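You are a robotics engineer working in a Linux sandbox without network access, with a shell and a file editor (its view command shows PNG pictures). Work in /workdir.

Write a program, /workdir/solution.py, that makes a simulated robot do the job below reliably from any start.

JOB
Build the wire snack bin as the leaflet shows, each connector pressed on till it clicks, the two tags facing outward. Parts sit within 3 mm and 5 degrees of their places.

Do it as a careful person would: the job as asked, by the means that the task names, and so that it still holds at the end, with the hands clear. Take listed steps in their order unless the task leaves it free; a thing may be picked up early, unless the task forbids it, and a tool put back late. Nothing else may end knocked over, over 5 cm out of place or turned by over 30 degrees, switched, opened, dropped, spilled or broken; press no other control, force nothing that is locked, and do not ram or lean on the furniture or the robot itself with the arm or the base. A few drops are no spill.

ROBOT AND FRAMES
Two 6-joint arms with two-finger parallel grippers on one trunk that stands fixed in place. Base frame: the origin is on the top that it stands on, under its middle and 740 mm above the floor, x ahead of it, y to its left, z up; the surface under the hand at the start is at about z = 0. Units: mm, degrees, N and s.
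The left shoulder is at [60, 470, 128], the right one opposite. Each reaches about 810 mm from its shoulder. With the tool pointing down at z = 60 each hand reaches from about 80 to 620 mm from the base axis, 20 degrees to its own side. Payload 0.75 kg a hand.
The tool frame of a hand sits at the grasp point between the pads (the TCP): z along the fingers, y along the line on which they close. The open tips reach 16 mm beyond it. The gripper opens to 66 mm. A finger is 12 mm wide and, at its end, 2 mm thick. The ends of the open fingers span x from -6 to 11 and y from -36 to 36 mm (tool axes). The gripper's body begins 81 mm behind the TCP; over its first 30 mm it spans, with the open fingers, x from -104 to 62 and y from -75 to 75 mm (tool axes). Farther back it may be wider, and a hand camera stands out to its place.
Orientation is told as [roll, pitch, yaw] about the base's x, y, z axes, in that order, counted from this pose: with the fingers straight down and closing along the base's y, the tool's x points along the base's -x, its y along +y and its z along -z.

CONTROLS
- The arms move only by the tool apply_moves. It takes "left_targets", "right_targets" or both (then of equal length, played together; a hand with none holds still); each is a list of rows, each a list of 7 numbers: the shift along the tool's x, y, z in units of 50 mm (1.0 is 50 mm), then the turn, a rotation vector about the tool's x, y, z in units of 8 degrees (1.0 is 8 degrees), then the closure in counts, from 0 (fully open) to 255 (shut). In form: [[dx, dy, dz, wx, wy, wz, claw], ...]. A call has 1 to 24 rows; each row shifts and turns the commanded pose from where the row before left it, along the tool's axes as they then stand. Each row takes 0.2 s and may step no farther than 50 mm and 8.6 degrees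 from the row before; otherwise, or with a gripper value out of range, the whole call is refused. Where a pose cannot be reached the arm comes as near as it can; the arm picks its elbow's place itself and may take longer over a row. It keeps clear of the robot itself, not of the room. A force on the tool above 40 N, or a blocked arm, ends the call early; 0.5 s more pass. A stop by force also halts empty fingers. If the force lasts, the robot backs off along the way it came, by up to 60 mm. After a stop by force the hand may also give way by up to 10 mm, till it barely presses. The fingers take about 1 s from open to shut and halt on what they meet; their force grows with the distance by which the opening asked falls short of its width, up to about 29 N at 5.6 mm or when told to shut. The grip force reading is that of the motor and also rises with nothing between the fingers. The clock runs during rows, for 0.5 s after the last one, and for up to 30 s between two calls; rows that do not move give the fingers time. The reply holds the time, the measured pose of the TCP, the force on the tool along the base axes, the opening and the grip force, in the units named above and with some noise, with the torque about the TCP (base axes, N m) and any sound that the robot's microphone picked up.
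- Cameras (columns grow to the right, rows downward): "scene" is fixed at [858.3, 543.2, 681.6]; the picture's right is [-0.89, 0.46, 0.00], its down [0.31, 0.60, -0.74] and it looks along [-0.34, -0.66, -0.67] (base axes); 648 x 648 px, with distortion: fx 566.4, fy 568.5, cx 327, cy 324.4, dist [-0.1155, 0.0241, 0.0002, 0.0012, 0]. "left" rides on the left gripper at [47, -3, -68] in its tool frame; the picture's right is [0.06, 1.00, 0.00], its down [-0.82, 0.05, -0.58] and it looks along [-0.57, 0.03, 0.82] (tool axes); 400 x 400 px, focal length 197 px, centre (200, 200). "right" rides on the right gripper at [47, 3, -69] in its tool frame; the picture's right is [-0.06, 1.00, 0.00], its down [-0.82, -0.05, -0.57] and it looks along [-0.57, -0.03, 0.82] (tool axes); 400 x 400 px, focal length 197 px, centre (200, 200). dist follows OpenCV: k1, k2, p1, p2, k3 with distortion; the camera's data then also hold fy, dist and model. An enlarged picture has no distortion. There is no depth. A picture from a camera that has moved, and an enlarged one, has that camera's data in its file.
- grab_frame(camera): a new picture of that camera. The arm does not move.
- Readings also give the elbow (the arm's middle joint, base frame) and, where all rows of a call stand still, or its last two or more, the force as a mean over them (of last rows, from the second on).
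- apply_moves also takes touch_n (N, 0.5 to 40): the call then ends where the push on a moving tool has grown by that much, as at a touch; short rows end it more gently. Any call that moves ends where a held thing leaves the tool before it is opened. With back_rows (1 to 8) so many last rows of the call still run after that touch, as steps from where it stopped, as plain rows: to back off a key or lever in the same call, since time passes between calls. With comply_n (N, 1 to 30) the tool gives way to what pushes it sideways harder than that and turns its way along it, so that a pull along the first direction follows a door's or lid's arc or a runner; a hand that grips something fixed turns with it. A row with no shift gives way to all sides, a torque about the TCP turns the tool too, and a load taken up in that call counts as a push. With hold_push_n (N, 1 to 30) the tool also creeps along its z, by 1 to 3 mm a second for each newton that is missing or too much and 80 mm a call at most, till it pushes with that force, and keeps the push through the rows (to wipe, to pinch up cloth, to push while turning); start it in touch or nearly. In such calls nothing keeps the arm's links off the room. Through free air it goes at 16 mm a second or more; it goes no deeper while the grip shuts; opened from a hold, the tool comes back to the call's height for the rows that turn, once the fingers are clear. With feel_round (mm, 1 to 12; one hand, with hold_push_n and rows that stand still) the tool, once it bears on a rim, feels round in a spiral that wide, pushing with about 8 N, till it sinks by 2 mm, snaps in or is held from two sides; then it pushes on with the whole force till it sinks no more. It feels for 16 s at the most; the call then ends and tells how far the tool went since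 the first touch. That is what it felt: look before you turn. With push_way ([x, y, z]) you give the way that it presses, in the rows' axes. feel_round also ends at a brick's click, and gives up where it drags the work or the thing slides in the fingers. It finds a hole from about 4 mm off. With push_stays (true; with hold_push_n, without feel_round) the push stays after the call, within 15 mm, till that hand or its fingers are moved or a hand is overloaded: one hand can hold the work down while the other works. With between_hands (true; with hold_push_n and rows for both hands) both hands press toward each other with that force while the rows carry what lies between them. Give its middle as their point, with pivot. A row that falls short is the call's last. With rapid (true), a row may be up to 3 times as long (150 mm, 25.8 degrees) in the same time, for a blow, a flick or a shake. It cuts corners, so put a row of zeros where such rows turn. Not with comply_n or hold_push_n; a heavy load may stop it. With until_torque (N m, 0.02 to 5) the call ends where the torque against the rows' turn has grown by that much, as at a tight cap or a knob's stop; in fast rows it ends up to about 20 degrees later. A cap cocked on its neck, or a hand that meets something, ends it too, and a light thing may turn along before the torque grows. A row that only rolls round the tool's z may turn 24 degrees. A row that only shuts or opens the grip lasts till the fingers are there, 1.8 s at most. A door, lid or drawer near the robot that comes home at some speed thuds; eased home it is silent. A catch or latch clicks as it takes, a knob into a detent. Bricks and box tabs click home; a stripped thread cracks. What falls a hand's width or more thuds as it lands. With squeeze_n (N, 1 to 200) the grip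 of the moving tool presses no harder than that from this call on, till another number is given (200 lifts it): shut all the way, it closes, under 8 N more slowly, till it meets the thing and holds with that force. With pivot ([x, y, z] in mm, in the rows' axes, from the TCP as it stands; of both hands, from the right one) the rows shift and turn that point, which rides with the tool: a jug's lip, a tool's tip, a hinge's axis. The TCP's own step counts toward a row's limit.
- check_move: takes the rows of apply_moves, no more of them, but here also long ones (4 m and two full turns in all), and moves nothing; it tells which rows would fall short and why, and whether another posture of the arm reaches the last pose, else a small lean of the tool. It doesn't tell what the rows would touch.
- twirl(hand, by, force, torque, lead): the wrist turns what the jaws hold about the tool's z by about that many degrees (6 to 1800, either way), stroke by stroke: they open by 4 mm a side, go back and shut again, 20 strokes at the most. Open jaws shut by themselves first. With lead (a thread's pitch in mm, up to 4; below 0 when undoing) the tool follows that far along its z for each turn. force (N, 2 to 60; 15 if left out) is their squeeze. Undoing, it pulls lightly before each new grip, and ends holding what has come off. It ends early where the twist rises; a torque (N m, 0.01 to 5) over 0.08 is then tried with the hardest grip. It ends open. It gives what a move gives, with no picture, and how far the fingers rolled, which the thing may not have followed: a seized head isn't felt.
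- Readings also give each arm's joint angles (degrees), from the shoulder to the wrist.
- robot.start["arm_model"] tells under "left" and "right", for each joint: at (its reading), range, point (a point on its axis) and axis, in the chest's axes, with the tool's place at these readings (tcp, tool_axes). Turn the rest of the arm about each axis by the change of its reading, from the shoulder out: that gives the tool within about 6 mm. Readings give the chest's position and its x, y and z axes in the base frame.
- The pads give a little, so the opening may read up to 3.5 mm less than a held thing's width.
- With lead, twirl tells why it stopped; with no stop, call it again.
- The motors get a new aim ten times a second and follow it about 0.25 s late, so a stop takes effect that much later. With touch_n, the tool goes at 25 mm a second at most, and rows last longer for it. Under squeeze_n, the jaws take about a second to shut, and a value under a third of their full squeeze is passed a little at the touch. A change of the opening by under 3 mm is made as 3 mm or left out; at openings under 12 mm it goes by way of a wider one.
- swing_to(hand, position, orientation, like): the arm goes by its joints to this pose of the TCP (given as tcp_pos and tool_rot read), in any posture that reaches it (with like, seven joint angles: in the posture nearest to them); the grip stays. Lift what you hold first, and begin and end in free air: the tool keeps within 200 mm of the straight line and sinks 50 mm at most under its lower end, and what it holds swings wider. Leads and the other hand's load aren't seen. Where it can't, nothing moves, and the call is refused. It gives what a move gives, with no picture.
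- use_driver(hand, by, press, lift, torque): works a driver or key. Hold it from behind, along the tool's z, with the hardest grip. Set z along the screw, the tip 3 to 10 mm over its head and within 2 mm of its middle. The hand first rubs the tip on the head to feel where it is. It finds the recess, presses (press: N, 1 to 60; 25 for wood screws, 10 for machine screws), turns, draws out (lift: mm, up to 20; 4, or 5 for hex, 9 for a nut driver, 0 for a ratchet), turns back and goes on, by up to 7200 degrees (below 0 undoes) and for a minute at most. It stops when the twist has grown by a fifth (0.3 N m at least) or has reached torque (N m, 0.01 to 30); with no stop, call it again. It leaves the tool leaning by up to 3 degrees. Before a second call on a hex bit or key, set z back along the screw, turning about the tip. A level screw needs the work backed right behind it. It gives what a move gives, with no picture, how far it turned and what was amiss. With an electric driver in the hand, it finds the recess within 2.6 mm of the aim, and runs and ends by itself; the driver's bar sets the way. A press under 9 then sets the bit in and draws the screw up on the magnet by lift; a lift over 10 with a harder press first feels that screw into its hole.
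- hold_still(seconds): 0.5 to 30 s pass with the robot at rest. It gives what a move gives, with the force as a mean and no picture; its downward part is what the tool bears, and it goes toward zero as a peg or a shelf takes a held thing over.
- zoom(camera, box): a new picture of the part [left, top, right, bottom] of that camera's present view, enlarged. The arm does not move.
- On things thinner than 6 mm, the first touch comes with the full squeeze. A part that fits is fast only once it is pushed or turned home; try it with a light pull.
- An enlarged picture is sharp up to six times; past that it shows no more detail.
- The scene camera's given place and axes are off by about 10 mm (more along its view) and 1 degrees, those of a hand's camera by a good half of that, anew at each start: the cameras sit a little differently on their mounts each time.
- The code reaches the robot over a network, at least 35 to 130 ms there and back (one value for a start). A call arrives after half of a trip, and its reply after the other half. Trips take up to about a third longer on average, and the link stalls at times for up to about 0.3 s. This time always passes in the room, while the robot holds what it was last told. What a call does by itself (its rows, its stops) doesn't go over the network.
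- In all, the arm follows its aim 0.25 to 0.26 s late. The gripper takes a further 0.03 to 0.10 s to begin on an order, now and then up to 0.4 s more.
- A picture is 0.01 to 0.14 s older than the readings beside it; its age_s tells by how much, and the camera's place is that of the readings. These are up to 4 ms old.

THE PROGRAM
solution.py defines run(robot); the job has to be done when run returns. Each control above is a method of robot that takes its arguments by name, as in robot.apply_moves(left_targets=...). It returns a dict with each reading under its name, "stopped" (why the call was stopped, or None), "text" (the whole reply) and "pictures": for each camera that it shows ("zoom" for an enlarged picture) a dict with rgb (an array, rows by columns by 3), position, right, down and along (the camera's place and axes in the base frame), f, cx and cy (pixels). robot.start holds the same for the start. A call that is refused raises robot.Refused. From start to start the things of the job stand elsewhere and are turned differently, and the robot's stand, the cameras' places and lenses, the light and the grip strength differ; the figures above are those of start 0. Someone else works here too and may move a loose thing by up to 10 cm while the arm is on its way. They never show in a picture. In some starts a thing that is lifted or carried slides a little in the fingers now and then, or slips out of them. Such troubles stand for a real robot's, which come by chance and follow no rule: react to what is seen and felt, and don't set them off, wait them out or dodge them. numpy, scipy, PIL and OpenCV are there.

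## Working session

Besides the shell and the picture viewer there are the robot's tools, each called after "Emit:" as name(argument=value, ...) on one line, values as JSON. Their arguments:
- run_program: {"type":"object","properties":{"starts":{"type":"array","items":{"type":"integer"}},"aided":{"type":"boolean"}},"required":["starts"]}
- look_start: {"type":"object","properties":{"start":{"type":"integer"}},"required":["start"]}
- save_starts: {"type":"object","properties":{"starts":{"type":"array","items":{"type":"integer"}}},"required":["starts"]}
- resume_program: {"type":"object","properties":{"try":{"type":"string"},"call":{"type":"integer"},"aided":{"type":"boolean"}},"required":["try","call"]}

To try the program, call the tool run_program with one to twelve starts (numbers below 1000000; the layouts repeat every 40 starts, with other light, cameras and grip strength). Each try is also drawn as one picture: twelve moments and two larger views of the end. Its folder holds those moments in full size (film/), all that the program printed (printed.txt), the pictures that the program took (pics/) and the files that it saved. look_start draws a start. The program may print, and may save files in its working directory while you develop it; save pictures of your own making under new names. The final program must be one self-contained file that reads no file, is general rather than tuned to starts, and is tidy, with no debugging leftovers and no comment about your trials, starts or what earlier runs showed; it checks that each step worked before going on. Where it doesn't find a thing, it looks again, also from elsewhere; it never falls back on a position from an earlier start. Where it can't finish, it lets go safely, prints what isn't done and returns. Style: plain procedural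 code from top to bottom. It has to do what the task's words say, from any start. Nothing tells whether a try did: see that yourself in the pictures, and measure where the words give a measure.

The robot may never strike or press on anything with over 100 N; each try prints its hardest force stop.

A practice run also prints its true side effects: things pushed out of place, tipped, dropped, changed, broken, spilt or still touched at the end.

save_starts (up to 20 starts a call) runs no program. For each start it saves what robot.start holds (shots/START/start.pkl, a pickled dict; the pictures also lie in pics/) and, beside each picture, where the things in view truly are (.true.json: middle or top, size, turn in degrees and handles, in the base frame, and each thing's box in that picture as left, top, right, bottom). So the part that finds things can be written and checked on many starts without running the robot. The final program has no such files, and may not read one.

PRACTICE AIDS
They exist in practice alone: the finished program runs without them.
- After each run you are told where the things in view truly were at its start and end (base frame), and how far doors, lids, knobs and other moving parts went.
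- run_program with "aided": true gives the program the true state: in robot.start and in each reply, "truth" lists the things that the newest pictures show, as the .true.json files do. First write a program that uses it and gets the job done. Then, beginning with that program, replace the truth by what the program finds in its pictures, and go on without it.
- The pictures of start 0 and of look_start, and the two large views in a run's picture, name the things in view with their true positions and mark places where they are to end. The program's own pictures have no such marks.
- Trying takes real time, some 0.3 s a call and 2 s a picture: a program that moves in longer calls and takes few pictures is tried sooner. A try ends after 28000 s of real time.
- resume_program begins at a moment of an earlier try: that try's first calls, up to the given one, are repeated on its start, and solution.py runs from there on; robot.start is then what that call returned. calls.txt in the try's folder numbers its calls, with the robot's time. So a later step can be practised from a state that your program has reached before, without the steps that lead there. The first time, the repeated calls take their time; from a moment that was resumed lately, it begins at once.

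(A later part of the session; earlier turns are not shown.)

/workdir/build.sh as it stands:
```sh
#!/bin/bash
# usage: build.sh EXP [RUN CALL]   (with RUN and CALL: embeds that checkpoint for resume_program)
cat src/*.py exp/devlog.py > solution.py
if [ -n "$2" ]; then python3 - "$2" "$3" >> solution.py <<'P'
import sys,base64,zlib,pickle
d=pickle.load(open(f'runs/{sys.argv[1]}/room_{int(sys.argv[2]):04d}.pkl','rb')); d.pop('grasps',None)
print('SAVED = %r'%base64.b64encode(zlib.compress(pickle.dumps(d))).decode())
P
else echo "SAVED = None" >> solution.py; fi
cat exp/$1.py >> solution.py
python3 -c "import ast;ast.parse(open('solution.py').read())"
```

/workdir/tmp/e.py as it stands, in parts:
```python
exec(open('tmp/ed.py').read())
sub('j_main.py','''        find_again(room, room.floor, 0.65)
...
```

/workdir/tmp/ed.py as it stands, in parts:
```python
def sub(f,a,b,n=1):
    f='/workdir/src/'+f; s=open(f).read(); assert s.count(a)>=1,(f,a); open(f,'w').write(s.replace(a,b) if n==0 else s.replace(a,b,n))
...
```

```bash
cd /workdir && cat src/i_act.py
```

```text
# ------------------------------------------------------------------ looking closely

HELD = {"grid": (5, 1.5, 5, 2.5, 5, 2.5), "connector": (2, 2, 2, 0.7, 0.7, 1.2), "tag": (4, 4, 4, 5, 5, 5)}
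AT_REST = {"grid": (5, 5, 5, 3, 3, 3), "connector": (6, 6, 3, 3, 3, 3), "tag": (5, 5, 5, 4, 4, 4)}
SPAN = {"grid": 100, "connector": 55, "tag": 60}  # how much of the surroundings a close look takes in
ENOUGH = {"grid": 0.7, "connector": 0.5, "tag": 0.4}  # the share of a part's marks that has to fit
LOOK_ALIKES = {"grid": CELLS[1:], "connector": spin(0, [180]), "tag": SQUARE_TURNS[1:]}
FACES = {  # points, with their normals, that tell the most about a part's pose
    "grid": np.array([(x, 0, z, 0, y, 0) for x in (-56, 0, 56) for z in (-56, 0, 56) for y in (-1, 1)]),
    "connector": np.array([(*(19 * out + z * EZ), *out) for out in (EX, EY, -EX, -EY) for z in (-5, 3)]),
    "tag": np.array([(x, 6 * y, z, 0, y, 0) for x in (-20, 20) for z in (-18, 18) for y in (-1, 1)]
                    + [(23 * x, 0, 15, x, 0, 0) for x in (-1, 1)] + [(x, 0, 22, 0, 0, 1) for x in (-20, 20)])}


def views_of(room, arm, middle, half):
    """Pictures of a spot: from this hand, the scene camera and the other hand, as far as they face it."""
    return [look(room, camera, middle, half) for camera in (arm.side, "scene", other_arm(room, arm).side)
            if unit(carry(inverse(eye_of(room, camera)), middle))[2] > 0.72]


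def fits(thing, shown, share):
    return shown >= 15 and share >= ENOUGH.get(thing.kind, 0.6)


def confirm(thing, shown, share):
    log("  seen", thing.kind, shown, share, brief(thing.pose), true_of(thing))
    if not fits(thing, shown, share):
        raise Setback(f"the {thing.kind} is not where it should be")


def go_and_see(room, thing):
    """Takes the nearest empty hand to where its camera sees the most of the thing's faces."""
    middle, holder = thing.pose[:3, 3], holder_of(room, thing)
    arm = min(room.arms.values(), key=lambda arm: (arm.held is not None, length(middle - SHOULDER[arm.side])))
    if holder is None:
        park(room, other_arm(room, arm))
    near = 85 + SPAN[thing.kind] + 70 * (holder is not None)
    options = viewpoints(room, arm, middle, near, near + 130, 2000)
    if len(options):
        points, normals = carry(thing.pose, FACES[thing.kind][:, :3]), FACES[thing.kind][:, 3:] @ thing.pose[:3, :3].T
        solids, balls = solids_of(others(room, thing), opaque_only=True), robot_balls(other_arm(room, arm))
        eyes = carry(forward(arm.side, options), arm.mount[:3, 3])
        face_on = np.clip((unit(eyes[:, None] - points) * normals).sum(axis=2), 0, 0.75)
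        seen = (face_on * [in_sight(eye, points, solids, balls) for eye in eyes]).sum(axis=1)
        cost = np.abs(options - arm.q).max(axis=1) / 100 - 8 * seen / max(seen.max(), 1)
        log("  vantage", len(options), seen.max(), seen[np.argmin(cost)])
        travel(room, arm, options[np.argmin(cost + room.chance.uniform(0, room.unrest, len(cost)))], FULL_OPENING)
    return arm


def inspect(room, thing):
    """A close look tells how a loose part lies."""
    arm = go_and_see(room, thing)
    views = [look(room, camera, thing.pose[:3, 3], SPAN[thing.kind] * (1.3 if thing.kind == "grid" else 1))
             for camera in (arm.side, "scene")]
    if thing.kind == "connector":
        shown, share = fit_connector(room, views, thing, (6, 6, 6, 6, 6))
        found = shown > 15 and share > 0.7
    elif thing.kind == "grid":
        known = thing.pose
        for pair in (views[::-1], views):
            guesses = grid_guesses(room, pair[0], thing, project(pair[0], known[:3, 3])[0])
            found = place_grid(room, pair, thing, [known] + guesses)
            if found:
                break
    else:
        pixels = patches(views[0], thing.word, thing.pose[2, 3])
        found = len(pixels) and place_tag(room, views, thing, pixels[0]) > 0.85 - room.unrest / 25
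    log("  inspected", thing.kind, found, brief(thing.pose), true_of(thing))
    if not found:
        forget(room, thing)
        raise Setback(f"the {thing.kind} is not where it should be")


def ways_to_slide(arm):
    """How a held part may have moved: between the pads, and a grid also round a wire that they pinch."""
    pads = arm.tool @ shift(z=PAD)
    x, z, swung = every(np.arange(-12, 13, 2), np.arange(-12, 13, 2), np.arange(-40, 41, 2.5))
    ways = [pose(about(1, swung), np.c_[x, 0 * x, z])]
    for wire in arm.grip[:3, :3].T[::2] if arm.held.kind == "grid" else ():
        ways.append(pose(Rotation.from_rotvec(np.outer(np.arange(-25, 25, 0.5), wire), degrees=True).as_matrix()))
    return [pads @ way @ inverse(pads) for way in ways]


def gauge(room, arm, views, also=()):
    """Measures how the part lies in the fingers, and where the things in `also` stand. If it is not as it was,
    the ways in which it may have slid are tried; a grid may be a whole cell off, the others another way round."""
    thing, enough = arm.held, ENOUGH[arm.held.kind]
    for each in also:
        confirm(each, *locate(room, views, each))
    for view in views:
        view.doubt = view.doubt * (1 if also or view.camera == views[0].camera else 3)
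    posed = [thing, *also, *views]
    first, trials = [each.pose for each in posed], []

    def adopt(poses):
        for each, T in zip(posed, poses):
            move_thing(room, each, T)

    def attempt(T, handicap, aligned=False):
        adopt([T] + first[1:])
        if aligned:
            align(room, views, thing)
        for reaches in ((5, 2.5, 1.2), (2, 1.2)):
            shown, share = fit(room, views, [thing, *also], [HELD[thing.kind]] + [RESTING] * len(also), reaches)[0]
        likeness = 150 * tag_scores(room, views, thing, thing.pose[None])[0] if thing.kind == "tag" else 0
        trials.append((shown * (share - enough) + likeness - handicap, shown, share, [each.pose for each in posed]))
        trials.sort(key=lambda trial: -trial[0])

    def in_doubt():
        return trials[0][2] < enough + 0.2

    attempt(first[0], 0)
    if in_doubt() and not also:
        attempt(first[0], 3, aligned=True)
    if in_doubt():
        adopt(first)
        for slides in 2 * ways_to_slide(arm):
            thing.pose = best_pose(room, views, thing, slides @ thing.pose)
        attempt(thing.pose, 6, aligned=not also)
    for T in trials[0][3][0] @ LOOK_ALIKES[thing.kind] if in_doubt() or thing.kind == "tag" else ():
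        attempt(T, 20 if thing.kind == "tag" else 13, aligned=not also)
    _, shown, share, poses = trials[0]
    adopt(poses)
    log("  trials", len(trials), [t[:3] for t in trials[:3]], "grip change", step_of(inverse(arm.grip) @ inverse(arm.tool) @ thing.pose) / TO_RADIANS, [step_of(inverse(v.taken_at) @ v.pose)[:3] for v in views])
    confirm(thing, shown, share)
    arm.grip = inverse(arm.tool) @ thing.pose
    if apart(first[0], thing.pose)[1] > 15:
        raise Setback(f"the {thing.kind} has turned in the fingers")


# ------------------------------------------------------------------ handling the parts

EMPTY = 0.3  # below this opening there is nothing between the fingers
LET_GO_WITHIN = {"grid": (2.3, 2.3, 3, 2.5), "connector": (2.3, 2.3, 9, 8), "tag": (1.4, 3.5, 9, 8)}  # x, y, z, angle
SEATED_WITHIN = {"grid": (3.8, 2.8, 4.5), "connector": (2.8, 10.8, 12.5), "tag": (2.0, 2.8, 4.5)}  # aside, above, angle


def pinch(room, thing, hold):
    """The last stretch to a grasp, along the fingers; then they shut."""
    arm, T = hold.arm, thing.pose @ hold.tool
    way = T[:3, 2]
    glide(room, arm, T @ shift(z=-24))
    settle(room, arm, T @ shift(z=-16), way, across=1.2, along=4)
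    short = ease_to(room, arm, T @ shift(z=-hold.sink / 2), way, step=6)
    if short > (3 if hold.sink else 5):
        raise Setback(f"the {arm.side} hand meets something")
    if short > 1.5:  # the fingertips have come down on what the part lies on
        relax(room, arm)
        T = T @ shift(z=-short)
    settle(room, arm, T @ shift(z=-hold.sink / 2), way, across=1.0, along=1.5, tries=4)
    if hold.sink:
        ease_to(room, arm, T @ shift(z=hold.sink), way, step=2.5, limit=4)
    if hold.sink or miss(arm, T, ORIGIN) @ way > 1.5:
        relax(room, arm)
    set_fingers(room, arm, 0)
    log("  shut", arm.width, "for", hold.width, miss(arm, T, ORIGIN))
    if arm.width < EMPTY or abs(arm.width - hold.width) > 2.5:
        raise Setback(f"the fingers do not have the {thing.kind} as they should")


def take_hold(room, thing, hold):
    pinch(room, thing, hold)
    x, _, z = (inverse(hold.arm.tool) @ thing.pose @ hold.tool)[:3, 3]
    hold.arm.held, hold.arm.grip = thing, shift(x, 0, z) @ inverse(hold.tool)
    thing.base = thing.seat = None


def let_go(room, arm, opening):
    relax(room, arm)
    arm.held = None
    set_fingers(room, arm, opening)
    glide(room, arm, arm.tool @ shift(z=-18))
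    glide(room, arm, arm.tool @ shift(z=18 - BACK_OFF))


def pick_up(room, thing, step):
    arm = step.arm
    park(room, other_arm(room, arm))
    travel(room, arm, joints_for(arm.side, thing.pose @ step.tool @ shift(z=-BACK_OFF)), step.opening)
    views = views_of(room, arm, thing.pose[:3, 3], SPAN[thing.kind])
    if thing.base is room.rack:
        confirm(room.rack, *locate(room, views, room.rack))
        confirm(thing, *fit(room, views, [thing, room.rack], [IN_RACK, RESTING], (2, 1.2))[0])
    else:
        known, sight = thing.pose[:3, 3], unit(thing.pose[:3, 3] - views[0].pose[:3, 3])
        confirm(thing, *locate(room, views, thing, AT_REST[thing.kind]))
        farther = (thing.pose[:3, 3] - known) @ sight  # one picture tells little about this
        log("  farther", thing.kind, len(views), farther)
        thing.pose = pose(p=(np.clip(farther, -4, 4) - farther) * sight) @ thing.pose
    take_hold(room, thing, step)
    if ease_to(room, arm, shift(z=LIFT) @ arm.tool, EZ, step=12, near=3, limit=14) > 8:
        raise Setback(f"the {thing.kind} does not come free")


def hand_over(room, thing, step):
    giver = holder_of(room, thing)
    taker = other_arm(room, giver)
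    park(room, taker)
    travel(room, giver, joints_for(giver.side, step.place @ inverse(giver.grip)))
    views = views_of(room, go_and_see(room, thing), thing.pose[:3, 3], SPAN[thing.kind])
    gauge(room, giver, views)
    travel(room, taker, joints_for(taker.side, thing.pose @ step.next.tool @ shift(z=-BACK_OFF)), step.next.opening)
    gauge(room, giver, views_of(room, taker, thing.pose[:3, 3], SPAN[thing.kind]) + views[:1])
    take_hold(room, thing, step.next)
    let_go(room, giver, step.opening)
    park(room, giver)


def put_down(room, thing, step):
    arm, T = step.arm, step.place @ inverse(step.arm.grip)
    park(room, other_arm(room, arm))
    travel(room, arm, joints_for(arm.side, shift(z=LIFT) @ T))
    gauge(room, arm, views_of(room, arm, thing.pose[:3, 3], SPAN[thing.kind]))
    T = step.place @ inverse(arm.grip)
    glide(room, arm, shift(z=12) @ T)
    ease_to(room, arm, shift(z=-0.5) @ T, -EZ, step=4, limit=4)
    let_go(room, arm, step.opening)


def roomy_approach(room, arm, T):
    """Joint angles a little above T, to the side that has the most room."""
    ways = np.vstack([about(2, np.arange(0, 360, 30)) @ (34, 0, 22), 40 * EZ])
    q = joints_for(arm.side, pose(p=np.array([0.3, 0.65, 1])[:, None, None] * ways) @ T, joints_for(arm.side, T))
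    cost = posture_cost(q).max(axis=0)
    fair = np.isfinite(cost)
    if not fair.any():
        raise Setback(f"the {arm.side} arm cannot reach that far")
    cost[fair] -= np.minimum(clearance(room, arm, q[:, fair], bulk(arm)), 24).sum(axis=0) / 6
    return q[-1, np.argmin(cost)]


def off_seat(room, thing, seat):
    """Shift (the floor's axes) and angle between a part and its seat."""
    _, wide = apart(room.floor.pose @ seat.place @ thing.shape.alike, thing.pose)
    return carry(inverse(room.floor.pose), thing.pose[:3, 3]) - seat.place[:3, 3], wide.min()


def fit_in(room, thing, step):
    """Lowers the part onto its seat. A tag comes from outside and leans its long leg on the wire, which leads it."""
    arm, floor, drop, is_tag = step.arm, room.floor, DROP[thing.kind], thing.kind == "tag"
    place = inverse(floor.pose) @ shift(z=-drop) @ step.place

    def tool_at(height, inward=0.0):
        return floor.pose @ shift(0, inward * is_tag, height) @ place @ inverse(arm.grip)

    def check():
        middle = thing.pose[:3, 3] - 25 * EZ * (thing.kind == "grid")
        gauge(room, arm, views_of(room, arm, middle, SPAN[thing.kind] + 15), [floor])
        return carry(inverse(arm.tool), thing.pose[:3, 3] - 56 * EZ * (thing.kind == "grid"))

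    def lower(lean):
        """Where a connector's slots miss the wires, it is twisted to and fro."""
        grip = arm.grip
        for twist in (0, 0, 3, -3, -6, 6) if thing.kind == "connector" else (0, 0):
            arm.grip = grip @ spin(2, twist)
            left = ease_to(room, arm, tool_at(drop - 1, lean), -EZ, lowest, step=2.5, limit=6)
            log("  twist", twist, left)
            if left > 0.7:
                relax(room, arm)
            if left < 3:
                return
        arm.grip = grip

    park(room, other_arm(room, arm))
    travel(room, arm, roomy_approach(room, arm, tool_at(HOVER, -6)))
    watcher = go_and_see(room, thing)
    lowest = check()
    for lean in (1.5, 3.0, 4.0):
        glide(room, arm, tool_at(HOVER + 2, -6))
        settle(room, arm, tool_at(HOVER, -6), -EZ, lowest, across=1.0)
        lowest = check()
        settle(room, arm, tool_at(HOVER - 2, lean), -EZ, lowest)
        lower(lean)
        lowest = check()
        off, angle = off_seat(room, thing, step.seat)
        if is_tag and off[2] < 9 and abs(off[0]) > 1:
            settle(room, arm, tool_at(drop - 1), -EZ, lowest, tries=4)
            lowest = check()
            off, angle = off_seat(room, thing, step.seat)
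        log("  lowered", off, angle)
        if (np.abs(off) < LET_GO_WITHIN[thing.kind][:3]).all() and angle < LET_GO_WITHIN[thing.kind][3]:
            let_go(room, arm, step.opening)
            thing.pose, thing.base, thing.seat = floor.pose @ place, floor, step.seat
            check_seated(room, [thing], arm, SPAN[thing.kind] + 15)
            return park(room, watcher)
        ease_to(room, arm, shift(z=HOVER - off[2]) @ arm.tool, EZ, step=8, near=2)
    raise Setback(f"the {thing.kind} does not go onto its seat")


def misplaced(room, parts, arm, half):
    """Those of the parts that pictures from where the arms stand do not show on their seats."""
    views = views_of(room, arm, np.mean([part.pose[:3, 3] for part in parts], axis=0), half)
    confirm(room.floor, *locate(room, views, room.floor))
    wrong = []
    for part in parts:
        part.pose = room.floor.pose @ part.seat.place
        if part.kind == "tag":
            part.pose = slid_along(room, views, part, part.pose)
        shown, share = fit(room, views, [part, room.floor], [(2, 2, 3, 2, 2, 2), RESTING], (4, 2, 1.2))[0]
        off, angle = off_seat(room, part, part.seat)
        log("  seated", part.kind, shown, share, off, angle, true_of(part))
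        if not fits(part, shown, share) or np.greater([length(off[:2]), off[2], angle], SEATED_WITHIN[part.kind]).any():
            wrong.append(part)
    return wrong


def check_seated(room, parts, arm, half):
    """A part that does not seem to sit right gets two more looks from close by, and then counts as loose."""
    for part in misplaced(room, parts, arm, half) if parts else ():
        if all(misplaced(room, [part], go_and_see(room, part), SPAN[part.kind] + 15) for _ in range(2)):
            part.base = part.seat = None
            raise Setback(f"a {part.kind} does not sit right")


def straighten(room, grid):
    """A grid may lean in its slots so far that no connector goes over it; a pinch sets it upright."""
    grasps, seat = SimpleNamespace(**vars(grasps_for(room, "grid"))), grid.seat
    grasps.cost = np.where(grasps.sink > 0, np.inf, grasps.cost)
    _, arm, number = best_hold(room, grasps, [room.floor.pose @ seat.place], 0, [grid])
    if arm is not None:
        hold = hold_of(grasps, arm, number)
        log("STEP straighten", arm.side, brief(hold.tool))
        park(room, other_arm(room, arm))
        backed_off = room.floor.pose @ seat.place @ hold.tool @ shift(z=-BACK_OFF)
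        travel(room, arm, joints_for(arm.side, backed_off), hold.opening)
        confirm(room.floor, *locate(room, views_of(room, arm, grid.pose[:3, 3], SPAN["grid"] + 15), room.floor))
        grid.pose = room.floor.pose @ seat.place
        pinch(room, grid, hold)
        let_go(room, arm, hold.opening)
        check_seated(room, [grid], arm, SPAN["grid"] + 15)


def press_home(room, connector):
    """Presses on a connector, over the grids that carry it, harder and harder till it clicks."""
    options, place = grasps_for(room, "press"), connector.seat.place
    spot = shift(*(-5.5 * np.sign(place[:2, 3])), 10) @ place
    _, arm, number = best_hold(room, options, [room.floor.pose @ spot], LIFT)
    if arm is None:
        raise Setback("no hand reaches the connector's top")
    tool = spot @ shift(z=-PRESS_GAP) @ options.pose[number]
    tip = carry(inverse(tool), spot[:3, 3])
    park(room, other_arm(room, arm))
    travel(room, arm, joints_for(arm.side, shift(z=LIFT) @ room.floor.pose @ tool))
    if misplaced(room, [connector], arm, SPAN["connector"] + 15):
        raise Setback("the connector does not sit right")
    T, clicks = room.floor.pose @ tool, room.clicks
    glide(room, arm, shift(z=14) @ T)
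    settle(room, arm, shift(z=10) @ T, -EZ, tip, across=1.0)
    ease_to(room, arm, shift(z=-4) @ T, -EZ, tip, step=3, limit=4)
    try:
        for force in (10, 14, 17, 20, 23, 26, 29, 31, 33, 35, 36):
            aside = miss(arm, T, tip)[:2]
            if room.clicks == clicks and length(aside) < 8:
                push(room, arm, T, force, aside)
                log("  push", force, arm.force, miss(arm, T, tip))
    finally:
        connector.clicked = room.clicks > clicks
    relax(room, arm)
    glide(room, arm, shift(z=LIFT) @ arm.tool)
    if not connector.clicked:
        raise Setback("the connector does not click")


def bring(room, thing, seat):
    """Takes a part to its seat, hold by hold."""
    actions = {"pick": pick_up, "hand over": hand_over, "put down": put_down, "fit": fit_in}
    for _ in range(9):
        if holder_of(room, thing) is None and thing.base is None:
            inspect(room, thing)
        step = plan(room, thing, seat)
        log("STEP", step.action, thing.kind, step.arm.side)
        try:
            actions[step.action](room, thing, step)
        except Setback:
            room.failed.append((thing.kind, step.node))
            raise
        if thing.seat is seat:
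            return
    raise Setback(f"the {thing.kind} does not get to its seat")


def slide_floor(room, goal, hold):
    """Takes the floor, with all that is on it, and slides it to the goal."""
    floor, arm, start = room.floor, hold.arm, room.floor.pose
    log("STEP slide", arm.side, brief(start @ hold.tool))
    park(room, other_arm(room, arm))
    travel(room, arm, joints_for(arm.side, start @ hold.tool @ shift(z=-BACK_OFF)), hold.opening)
    confirm(floor, *locate(room, views_of(room, arm, carry(start, hold.tool[:3, 3] / 2), 150), floor))
    pinch(room, floor, hold)
    grasped = arm.tool
    for share in (0.25, 0.5, 0.75, 1):
        glide(room, arm, blend(start, goal, share) @ inverse(start) @ grasped)
    move_thing(room, floor, pose(goal[:3, :3], goal[:3, 3] + (floor.pose - start)[:3, 3]))
    let_go(room, arm, hold.opening)
    park(room, arm)
```

```bash
cd /workdir && cat src/j_main.py && cat exp/e13.py && cat final.py
```

```text
# ------------------------------------------------------------------ after a setback

UNREST_STEP = 0.6


def back_away(room, arm):
    """Takes the hand out of whatever it was doing: upward with a load, else along its fingers."""
    if arm.held is not None and arm.width < EMPTY:
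        forget(room, arm.held)
        arm.held = None
    if clearance(room, arm, arm.q, bulk(arm)) < 15:
        relax(room, arm)
        if arm.held is not None:
            glide(room, arm, shift(z=LIFT) @ arm.tool)
        else:
            let_go(room, arm, arm.opening or min(arm.width + 14, FULL_OPENING))


def set_aside(room, arm):
    """Lowers what the hand holds onto a free part of the table till it touches, and lets go."""
    thing, load = arm.held, bulk(arm)
    x, y, tilt = every(range(300, 580, 20), range(-460, 470, 20), (5, 25, 45))
    spots = np.c_[x, y, 0 * x]
    tools = tool_pose(spots, bearing(spots - SHOULDER[arm.side]), tilt)
    tools[:, 2, 3] = LIFT - (carry(tools, load[:, :3])[..., 2] - load[:, 3]).min(axis=1)
    q = joints_for(arm.side, tools)
    landings = np.c_[carry(tools, arm.grip[:3, 3])[:, :2], 0 * x + 10, 0 * x]
    space = gaps(solids_of(others(room, thing)), landings, 110, False)
    cost = posture_cost(q) + (110 - space) / 15 + np.abs(y) / 400 + room.chance.uniform(0, room.unrest, len(x))
    best = np.argsort(cost)[:min(np.isfinite(cost).sum(), 40)]
    park(room, other_arm(room, arm))
    travel(room, arm, q[best[np.argmin(cost[best] + crowding(clearance(room, arm, q[best], load) / 4))]])
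    hand = moved_balls(arm.tool, hand_balls(arm.width))
    way_down = max(LIFT + 15, (hand[:, 2] - hand[:, 3]).min() - 10)  # the part may not hang as it is thought to
    ease_to(room, arm, shift(z=-way_down) @ arm.tool, -EZ, step=4, limit=4)
    let_go(room, arm, min(arm.width + 20, FULL_OPENING))
    glide(room, arm, arm.tool @ shift(z=-BACK_OFF))
    forget(room, thing)


def find_again(room, thing, enough):
    """Looks for a big thing round its last place; gives how far it has moved."""
    known = thing.pose
    try:
        find_big(room, thing, bearing(known[:3, 0]) + np.arange(-60, 61, 2), known[:3, 3], (130, 130), enough)
    except Setback:
        move_thing(room, thing, known)
        raise
    return sum(apart(known, thing.pose))


def shows(room, views, thing):
    """Whether the views show a loose part where it was."""
    if thing.kind == "tag":
        return tag_scores(room, views, thing, thing.pose[None])[0] > 0.5
    known = thing.pose
    if thing.base is room.rack:
        locate(room, views, room.rack)
        shown, share = fit(room, views, [thing], [IN_RACK], (3, 2, 1.2))[0]
    else:
        shown, share = locate(room, views, thing, AT_REST[thing.kind])
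    log("  there?", thing.kind, shown, share, brief(thing.pose))
    if thing.base is None or not fits(thing, shown, share):
        thing.pose = known
    return fits(thing, shown, share)


def is_there(room, thing):
    """What the scene camera does not show gets a second look from close by."""
    middle, half = thing.pose[:3, 3], SPAN[thing.kind]
    return (shows(room, [look(room, "scene", middle, half)], thing)
            or shows(room, views_of(room, go_and_see(room, thing), middle, half), thing))


def look_over(room):
    """Checks the parts on the bin that no connector locks yet, and sets leaning grids upright."""
    locks = [part.pose[:3, 3] for part in room.things if part.clicked]
    parts = [part for part in room.things if part.seat
             and (part.kind == "tag" or all(length(lock - part.pose[:3, 3]) > 90 for lock in locks))]
    park_both(room)
    check_seated(room, parts, room.arms["left"], 170)
    for part in 3 * parts if all(seat.kind != "grid" for seat in open_seats(room)) else ():
        if part.kind == "grid" and off_seat(room, part, part.seat)[1] > 1.3:
            straighten(room, part)


def take_stock(room):
    """Clears the view, and finds out where everything is now. Every third setback in a row reopens the question of
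    where the bin should stand."""
    for arm in sorted(room.arms.values(), key=lambda arm: arm.held is not None):
        back_away(room, arm)
    park_both(room)
    if find_again(room, room.floor, 0.65) > 12 or round(room.unrest / UNREST_STEP) % 3 == 0:
        room.floor_placed = False
    racked = [thing for thing in room.things if thing.base is room.rack]
    for grid in racked:
        grid.pose = min(room.rack.pose @ RACK_SLOTS, key=lambda slot: apart(slot, grid.pose)[0])
    if racked:
        find_again(room, room.rack, 0.62)
    find_again(room, things_of(room, "board")[0], 0.2)
    for arm in room.arms.values():
        if arm.held is not None and room.unrest > 2:
            set_aside(room, arm)
    look_over(room)
    for thing in list(room.things):
        if thing.kind in PARTS and thing.seat is None and holder_of(room, thing) is None and not is_there(room, thing):
            forget(room, thing)
    find_parts(room)


# ------------------------------------------------------------------ the job


def place_floor(room):
    """Settles where the bin is built and which side is its front."""
    goal, flip, hold = place_for_floor(room)
    if hold is not None:
        slide_floor(room, goal, hold)
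        find_again(room, room.floor, 0.65)
        if np.isinf(building_cost(room, room.floor.pose @ flip, 200.0)):
            raise Setback("the floor has not come to where the hands reach all of the bin")
    room.floor.pose = room.floor.pose @ flip
    room.seats, room.floor_placed = in_order(room, room.floor.pose), True


def open_seats(room):
    parts = [part_on(room, seat) for seat in room.seats]
    return [seat for seat, part in zip(room.seats, parts)
            if part is None or (part.kind == "connector" and not part.clicked)]


def choose_part(room, seat):
    """The part in a hand, else the one that is easiest to pick up; a fallen grid goes before those in the rack."""
    spare = [thing for thing in things_of(room, seat.kind) if thing.word == seat.word and not thing.clicked
             and (thing.seat is None or thing.kind == "connector")]
    for arm in room.arms.values():
        if any(arm.held is thing for thing in spare):
            return arm.held
        if arm.held is not None:
            set_aside(room, arm)
    if not spare or (seat.kind == "grid" and missing(room, "grid") and room.unrest < 1):
        raise Setback(f"a {seat.kind} is not to be found")
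    return min(spare, key=lambda thing: 10 * (thing.base is room.rack)
               + best_hold(room, grasps_for(room, seat.kind), [thing.pose], LIFT, [thing])[0])


def fill(room, seat):
    """A connector that will not click after several presses is taken off and set on anew."""
    part = part_on(room, seat)
    if part is None or part.presses >= 3:
        part = part or choose_part(room, seat)
        part.presses = 0
        bring(room, part, seat)
    if seat.kind == "connector":
        part.presses += 1
        press_home(room, part)


def prepare(room):
    room.things, room.margin = things_of(room, "unseen") or room.things, 45.0
    clear_view(room)
    survey(room)
    checkpoint(room, "surveyed")
    calibrate(room)
    room.margin = 22.0
    find_parts(room)
    room.prepared = True
    checkpoint(room, "calibrated")


def build(room):
    """Fills the open seats in the leaflet's order; one that gives much trouble is put off within its step."""
    if not room.floor_placed:
        place_floor(room)
    while open_seats(room):
        due = [seat for seat in open_seats(room) if seat.stage == open_seats(room)[0].stage]
        seat = due[-1 if room.unrest > 3.5 else 0]
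        fill(room, seat)
        room.unrest, room.failed = 0.0, []
        if all(later.stage > seat.stage for later in open_seats(room)):
            look_over(room)
        checkpoint(room, seat.kind)


def work(room):
    """Goes on after each setback, choosing its grasps more freely, till the bin stands or nothing helps."""
    for attempt in range(40):
        try:
            if not room.prepared:
                prepare(room)
            elif attempt:
                take_stock(room)
            build(room)
            return True
        except Exception as setback:
            log("SETBACK", setback, "" if isinstance(setback, Setback) else _tb.format_exc())
            print(f"Setback: {setback}.")
            room.unrest += UNREST_STEP
            checkpoint(room, "setback")
            if room.unrest > 5.5:
                break
    return False


def finish(room):
    """Leaves the hands empty and clear."""
    for arm in sorted(room.arms.values(), key=lambda arm: arm.held is not None):
        for _ in range(4):
            try:
                back_away(room, arm)
                if arm.held is not None:
                    set_aside(room, arm)
                park(room, arm)
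                break
            except Exception as setback:
                log("SETBACK", setback, "" if isinstance(setback, Setback) else _tb.format_exc())
                print(f"Setback: {setback}.")
                room.unrest += 1


def run(robot):
    room = new_room(robot)
    done = work(room)
    finish(room)
    print("The bin is built." if done else "The bin is not finished, or its last check failed.")
    for seat in open_seats(room):
        print(f"Not done: a {seat.kind} of the leaflet's step {seat.stage}.")

def run(robot):
    try:
        room = restored(robot) if SAVED else new_room(Logged(robot))
        if SAVED and room.unrest: take_stock(room)
        work(room)
        finish(room)
        log("END", [(s.kind, s.word) for s in open_seats(room)])
    except Exception:
        log(_tb.format_exc())
    finally:
        save_log()
"""Writes solution.py without the development logging."""
import glob,re,ast,sys
s=''.join(open(f).read() for f in sorted(glob.glob('src/*.py')))
s=''.join(l for l in s.splitlines(True) if not re.match(r'\s*(log|checkpoint)\(',l))
ast.parse(s)
assert not re.search(r'\b(brief|true_of|checkpoint|_tb)\b',s)
open(sys.argv[1] if len(sys.argv)>1 else 'solution.py','w').write(s)
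```

```bash
cd /workdir && grep -h -E "twist|lowered" runs/04[01]_start*/log.txt | awk '{print}' | grep -E "twist" | awk '{t=$(NF-1); l=$NF; printf "%s:%.1f ", t, l} END {print ""}' | tr ' ' '\n' | grep -v '^0:[0-2]\.' | grep -v '^0:-' | tr '\n' ' '
```

```text
0:10.3 0:9.4 0:9.7 0:9.0 0:16.4 0:13.8 0:4.4 0:3.7 3:4.3 -3:4.9 -6:4.8 6:6.9 0:3.4 0:3.3 3:4.8 -3:4.2 -6:4.2 6:6.4 0:4.1 0:3.9 3:4.1 -3:4.7 -6:4.5 6:7.0 0:4.0 0:11.7 0:10.4 0:12.8 0:12.9 0:13.5 0:6.1 0:14.8 0:12.7 0:18.6 0:12.8 0:14.6 0:20.5 0:13.4 0:10.2 0:8.2 0:4.8 0:7.3 0:5.3 0:4.0 3:2.1 0:9.8 0:8.4 0:9.8 0:9.5 0:11.2 0:10.5 0:18.7 0:4.0 0:4.2 3:-0.2 0:8.6 0:8.3 3:8.3 -3:5.3 -6:5.7 6:5.1 0:8.8 0:8.3 3:0.3 0:11.4 0:7.4 0:7.7 0:5.2 0:4.0 0:3.9 3:4.1 -3:3.9 -6:4.1 6:4.0 0:4.1 0:4.0 3:3.9 -3:3.8 -6:4.0 6:3.8 0:8.9 0:12.6 0:12.6 0:6.7 0:9.4 0:18.9 0:10.3  
```

```bash
cd /workdir && for r in 041_start108 040_start60; do echo == $r; grep -n -E "twist|lowered|SETBACK|seated connector" runs/$r/log.txt | grep -B2 -A8 -E "twist (6|-6)" | cut -c1-150 | head -60; done; grep -n "DROP\b" src/*.py | head; grep -n "HOVER =" src/*.py
```

```text
== 041_start108
679:[1249|2776|200]   twist 3 4.08
680:[1253|2786|200]   twist -3 3.85
681:[1256|2795|200]   twist -6 4.12
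682:[1260|2807|200]   twist 6 3.95
684:[1264|2812|200] SETBACK the floor is not where it should be 
701:[1300|2874|203]   twist 0 4.07
702:[1305|2885|203]   twist 0 3.97
703:[1310|2897|203]   twist 3 3.86
704:[1315|2912|203]   twist -3 3.78
705:[1319|2924|203]   twist -6 3.95
706:[1324|2938|203]   twist 6 3.83
708:[1328|2943|204] SETBACK the floor is not where it should be 
725:[1351|2987|206]   twist 0 8.92
726:[1357|2998|206]   twist 0 2.94
730:[1361|3003|207]   lowered [-0.6, -0.1, 8.3] 0.8
732:[1368|3013|207]   seated connector 211 0.91 [-0.2, 0.0, 0.7] 0.89 ['off', [-0.8, -4.5, -0.4], 'yaw', -77.41, -166.0, 'tilt', 0.64, 0]
736:[1374|3021|208]   seated connector 193 0.87 [-0.2, 0.2, 0.6] 0.39 ['off', [-1.1, -4.5, -0.3], 'yaw', -77.1, -166.0, 'tilt', 0.4, 0]
777:[1455|3176|218]   twist 0 -0.09
784:[1464|3197|224]   lowered [-0.7, 0.7, 2.2] 0.45
== 040_start60
840:[1156|2755|270]   twist 3 4.34
841:[1160|2768|270]   twist -3 4.93
842:[1165|2782|270]   twist -6 4.75
843:[1168|2790|270]   twist 6 6.87
845:[1172|2795|271] SETBACK the floor is not where it should be 
932:[1243|3045|320]   twist 0 3.38
933:[1248|3057|320]   twist 0 3.28
934:[1252|3069|320]   twist 3 4.8
935:[1258|3092|320]   twist -3 4.23
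936:[1264|3112|320]   twist -6 4.23
937:[1267|3124|320]   twist 6 6.38
939:[1271|3131|321] SETBACK the floor is not where it should be 
1020:[1325|3356|372]   twist 0 4.06
1021:[1330|3369|372]   twist 0 3.94
1022:[1334|3383|372]   twist 3 4.08
1023:[1339|3402|372]   twist -3 4.65
1024:[1345|3421|372]   twist -6 4.49
1025:[1348|3434|372]   twist 6 6.98
1027:[1352|3440|373] SETBACK the floor is not where it should be 
1086:[1394|3625|417] SETBACK the left hand meets something 
1270:[1524|4049|540]   twist 0 0.31
1274:[1527|4052|540]   lowered [0.3, 0.4, 5.2] 0.4
1276:[1534|4063|541]   seated connector 194 0.89 [0.8, 0.3, 0.2] 0.94 ['off', [5.0, 4.0, -1.5], 'yaw', -98.61, 171.0, 'tilt', 1.23, 0]
1280:[1540|4070|541]   seated connector 172 0.85 [0.8, 0.3, 0.5] 1.76 ['off', [5.0, 3.9, -1.5], 'yaw', -97.24, 171.0, 'tilt', 1.63, 0]
1290:[1558|4109|541] SETBACK a connector is not to be found 
1328:[1576|4182|573] SETBACK the connector is not where it should be 
src/h_plan.py:8:DROP = {"grid": 0.0, "connector": 6.0, "tag": 3.0}  # how far above its seat a part is let go
src/h_plan.py:155:    return rests + [(shift(z=DROP[thing.kind]) @ room.floor.pose @ seat.place, seat) for seat in room.seats
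src/h_plan.py:207:    arms, count, drop = list(room.arms.values()), len(grasps.pose), DROP[thing.kind]
src/h_plan.py:260:            cost, arm, _ = best_hold(trial, grasps_for(room, part.kind), [shift(z=DROP[part.kind]) @ part.pose],
src/h_plan.py:261:                                     HOVER - DROP[part.kind], limit=math.sqrt(limit - total))
src/i_act.py:242:    arm, floor, drop, is_tag = step.arm, room.floor, DROP[thing.kind], thing.kind == "tag"
```

```bash
cd /workdir && cat tmp/ed.py && python3 - <<'P'
exec(open('tmp/ed.py').read())
sub('i_act.py','''        """Where a connector's slots miss the wires, it is twisted to and fro."""
        grip = arm.grip
        for twist in (0, 0, 3, -3, -6, 6) if thing.kind == "connector" else (0, 0):''','''        """Where a connector stays high up, its slots miss the wires, and it is twisted to and fro."""
        grip = arm.grip
        for tried, twist in enumerate((0, 0, 3, -3, -6, 6) if thing.kind == "connector" else (0, 0)):''')
sub('i_act.py','''            if left < 3:
                return''','''            if left < (5.5 if tried else 3):
                return''')
sub('i_act.py','"connector": (2.3, 2.3, 9, 8)','"connector": (2.3, 2.3, 10.5, 8)')
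sub('i_act.py','"connector": 0.5, "tag": 0.4}','"connector": 0.5, "tag": 0.35}')
P
python3 final.py tmp/fin.py; awk 'length>120' tmp/fin.py; python3 tmp/undef.py tmp/fin.py; ls runs/041_start105/*.pkl | tail -12; grep -n SETBACK runs/041_start105/log.txt | cut -c1-140
```

```text
def sub(f,a,b,n=1):
    f='/workdir/src/'+f; s=open(f).read(); assert s.count(a)>=1,(f,a); open(f,'w').write(s.replace(a,b) if n==0 else s.replace(a,b,n))
def between(f,a,b,new):
    f='/workdir/src/'+f; s=open(f).read(); i=s.index(a); j=s.index(b,i) if b else len(s); open(f,'w').write(s[:i]+new+s[j:])
LET_GO_WITHIN = {"grid": (2.3, 2.3, 3, 2.5), "connector": (2.3, 2.3, 10.5, 8), "tag": (1.4, 3.5, 9, 8)}  # x, y, z, angle
unused ['run']
unused local stray_wires {'lines'}
runs/041_start105/room_1548.pkl
runs/041_start105/room_1629.pkl
runs/041_start105/room_1633.pkl
runs/041_start105/room_1644.pkl
runs/041_start105/room_1655.pkl
runs/041_start105/room_1685.pkl
runs/041_start105/room_1710.pkl
runs/041_start105/room_1721.pkl
runs/041_start105/room_1732.pkl
runs/041_start105/room_1743.pkl
runs/041_start105/room_1754.pkl
runs/041_start105/room_1765.pkl
529:[966|2157|111] SETBACK the connector does not get to its seat 
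637:[1162|2548|125] SETBACK the left arm was stopped: stopped in row 8 (left hand): the held thing left the tool; the commanded pose is now 
846:[1528|3132|159] SETBACK the left arm was stopped: stopped in row 21 (left hand): the held thing left the tool; the commanded pose is now
858:[1539|3154|161] SETBACK no grasp brings the tag to its place 
868:[1548|3167|163] SETBACK no grasp brings the tag to its place 
915:[1633|3341|180] SETBACK no grasp brings the tag to its place 
927:[1644|3361|183] SETBACK no grasp brings the tag to its place 
939:[1655|3380|186] SETBACK no grasp brings the tag to its place 
957:[1685|3427|190] SETBACK the fingers do not have the tag as they should 
974:[1710|3461|194] SETBACK no grasp brings the tag to its place 
986:[1721|3479|197] SETBACK no grasp brings the tag to its place 
998:[1732|3498|200] SETBACK no grasp brings the tag to its place 
1010:[1743|3515|204] SETBACK no grasp brings the tag to its place 
1022:[1754|3531|207] SETBACK no grasp brings the tag to its place 
1034:[1765|3548|210] SETBACK no grasp brings the tag to its place 
```

```bash
cd /workdir && ./build.sh e13 041_start105 1539 && echo ok
```

```text
ok
```

Emit:
resume_program(try="041_start105", call=1539, aided=true)

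```text
start 105: the program ran to its end; ended at 2091 s after 196 calls; force stops 0; side effects: none; picture: runs/042_start105/film.png
truly, at the start (base frame, mm): wire bin floor middle [513.0, 47.0, 10.0], turned -15.0 degrees; wire grid middle [605.0, -168.0, 67.0], turned 88.0 degrees; wire grid middle [568.0, -167.0, 67.0], turned 88.0 degrees; wire grid middle [531.0, -165.0, 67.0], turned 88.0 degrees; wire grid middle [494.0, -164.0, 67.0], turned 88.0 degrees; wire grid middle [457.0, -163.0, 67.0], turned 88.0 degrees; wire grid middle [420.0, -161.0, 67.0], turned 88.0 degrees; wire grid middle [383.0, -160.0, 67.0], turned 88.0 degrees; sweet tag middle [391.0, 415.0, 21.0], turned 178.0 degrees; salty tag middle [439.0, 449.0, 14.0], turned 8.0 degrees; slotted connector middle [601.0, 388.0, 19.0], turned -98.0 degrees; slotted connector middle [572.0, 442.0, 19.0], turned 96.0 degrees; slotted connector middle [510.0, 380.0, 19.0], turned 142.0 degrees; slotted connector middle [507.0, 460.0, 19.0], turned 167.0 degrees; slotted connector middle [449.0, 347.0, 19.0], turned 14.0 degrees; slotted connector middle [435.0, 504.0, 19.0], turned 49.0 degrees
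truly, at the end (base frame, mm): wire bin floor middle [482.0, 45.0, 10.0], turned 10.0 degrees; wire grid middle [534.0, 117.0, 63.0], turned -85.0 degrees; wire grid middle [410.0, 96.0, 63.0], turned -171.0 degrees; wire grid middle [606.0, 66.0, 63.0], turned 100.0 degrees; wire grid middle [359.0, 24.0, 63.0], turned -73.0 degrees; wire grid middle [482.0, 45.0, 63.0], turned 107.0 degrees; wire grid middle [554.0, -6.0, 63.0], turned 100.0 degrees; wire grid middle [431.0, -27.0, 63.0], turned 10.0 degrees; sweet tag middle [534.0, 117.0, 112.0], turned -171.0 degrees; salty tag middle [410.0, 96.0, 112.0], turned -171.0 degrees; slotted connector middle [472.0, 107.0, 116.0], turned -80.0 degrees; slotted connector middle [349.0, 86.0, 116.0], turned 99.0 degrees; slotted connector middle [616.0, 4.0, 116.0], turned 10.0 degrees; slotted connector middle [493.0, -16.0, 116.0], turned -80.0 degrees; slotted connector middle [369.0, -37.0, 116.0], turned -170.0 degrees; slotted connector middle [595.0, 128.0, 116.0], turned -80.0 degrees
Setback: the tag is not where it should be.
```

```bash
cd /workdir && grep -E "SETBACK|END|STEP" runs/042_start105/log.txt | cut -c1-140 | head -30; python3 tmp/judge.py 042; grep -n "5.5 if tried\|10.5, 8\|\"tag\": 0.35" src/i_act.py
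```

```text
[12|2200|5] STEP pick tag left
[30|2220|6] STEP hand over tag left
[58|2269|9] STEP hand over tag right
[83|2338|11] STEP fit tag left
[124|2424|17] SETBACK the tag is not where it should be 
[142|2450|21] STEP pick tag left
[155|2463|21] STEP fit tag left
[196|2544|32] END []
042_start105 16 [('sweet', [1.2, -0.6, 1.0], 0), ('salty', [-0.4, 0.2, 1.0], 0)]
7:ENOUGH = {"grid": 0.7, "connector": 0.5, "tag": 0.35}  # the share of a part's marks that has to fit
136:LET_GO_WITHIN = {"grid": (2.3, 2.3, 3, 2.5), "connector": (2.3, 2.3, 10.5, 8), "tag": (1.4, 3.5, 9, 8)}  # x, y, z, angle
262:            if left < (5.5 if tried else 3):
```

View /workdir/runs/042_start105/film.png

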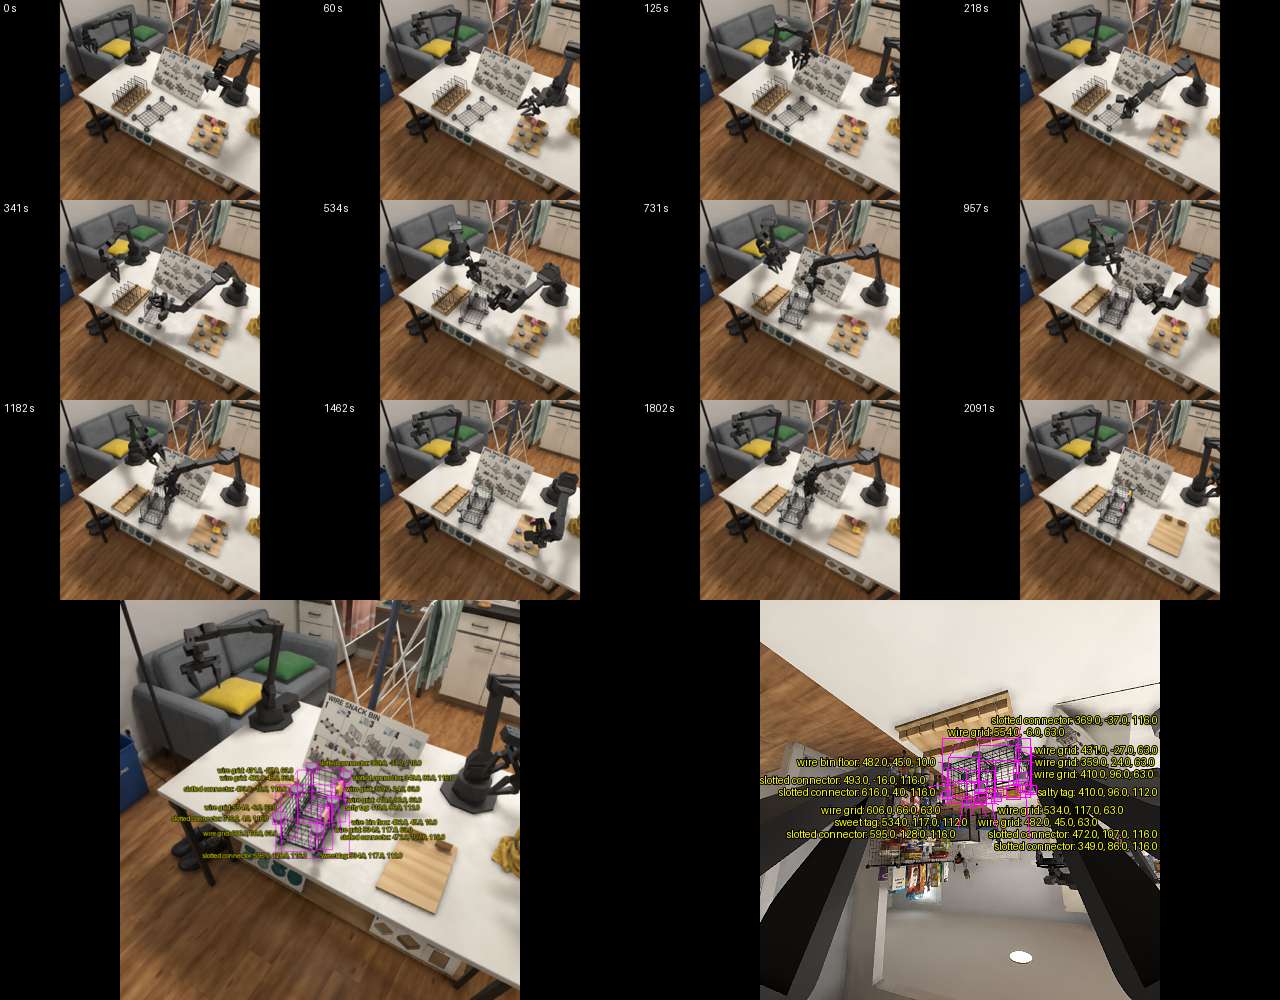

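```bash
cd /workdir && rm -rf src_043 && cp -r src src_043 && ./build.sh e13 && df -h . | tail -1 && du -sh runs
```

```text
/dev/vda        252G   13G   69G  16% /
12G	runs
```

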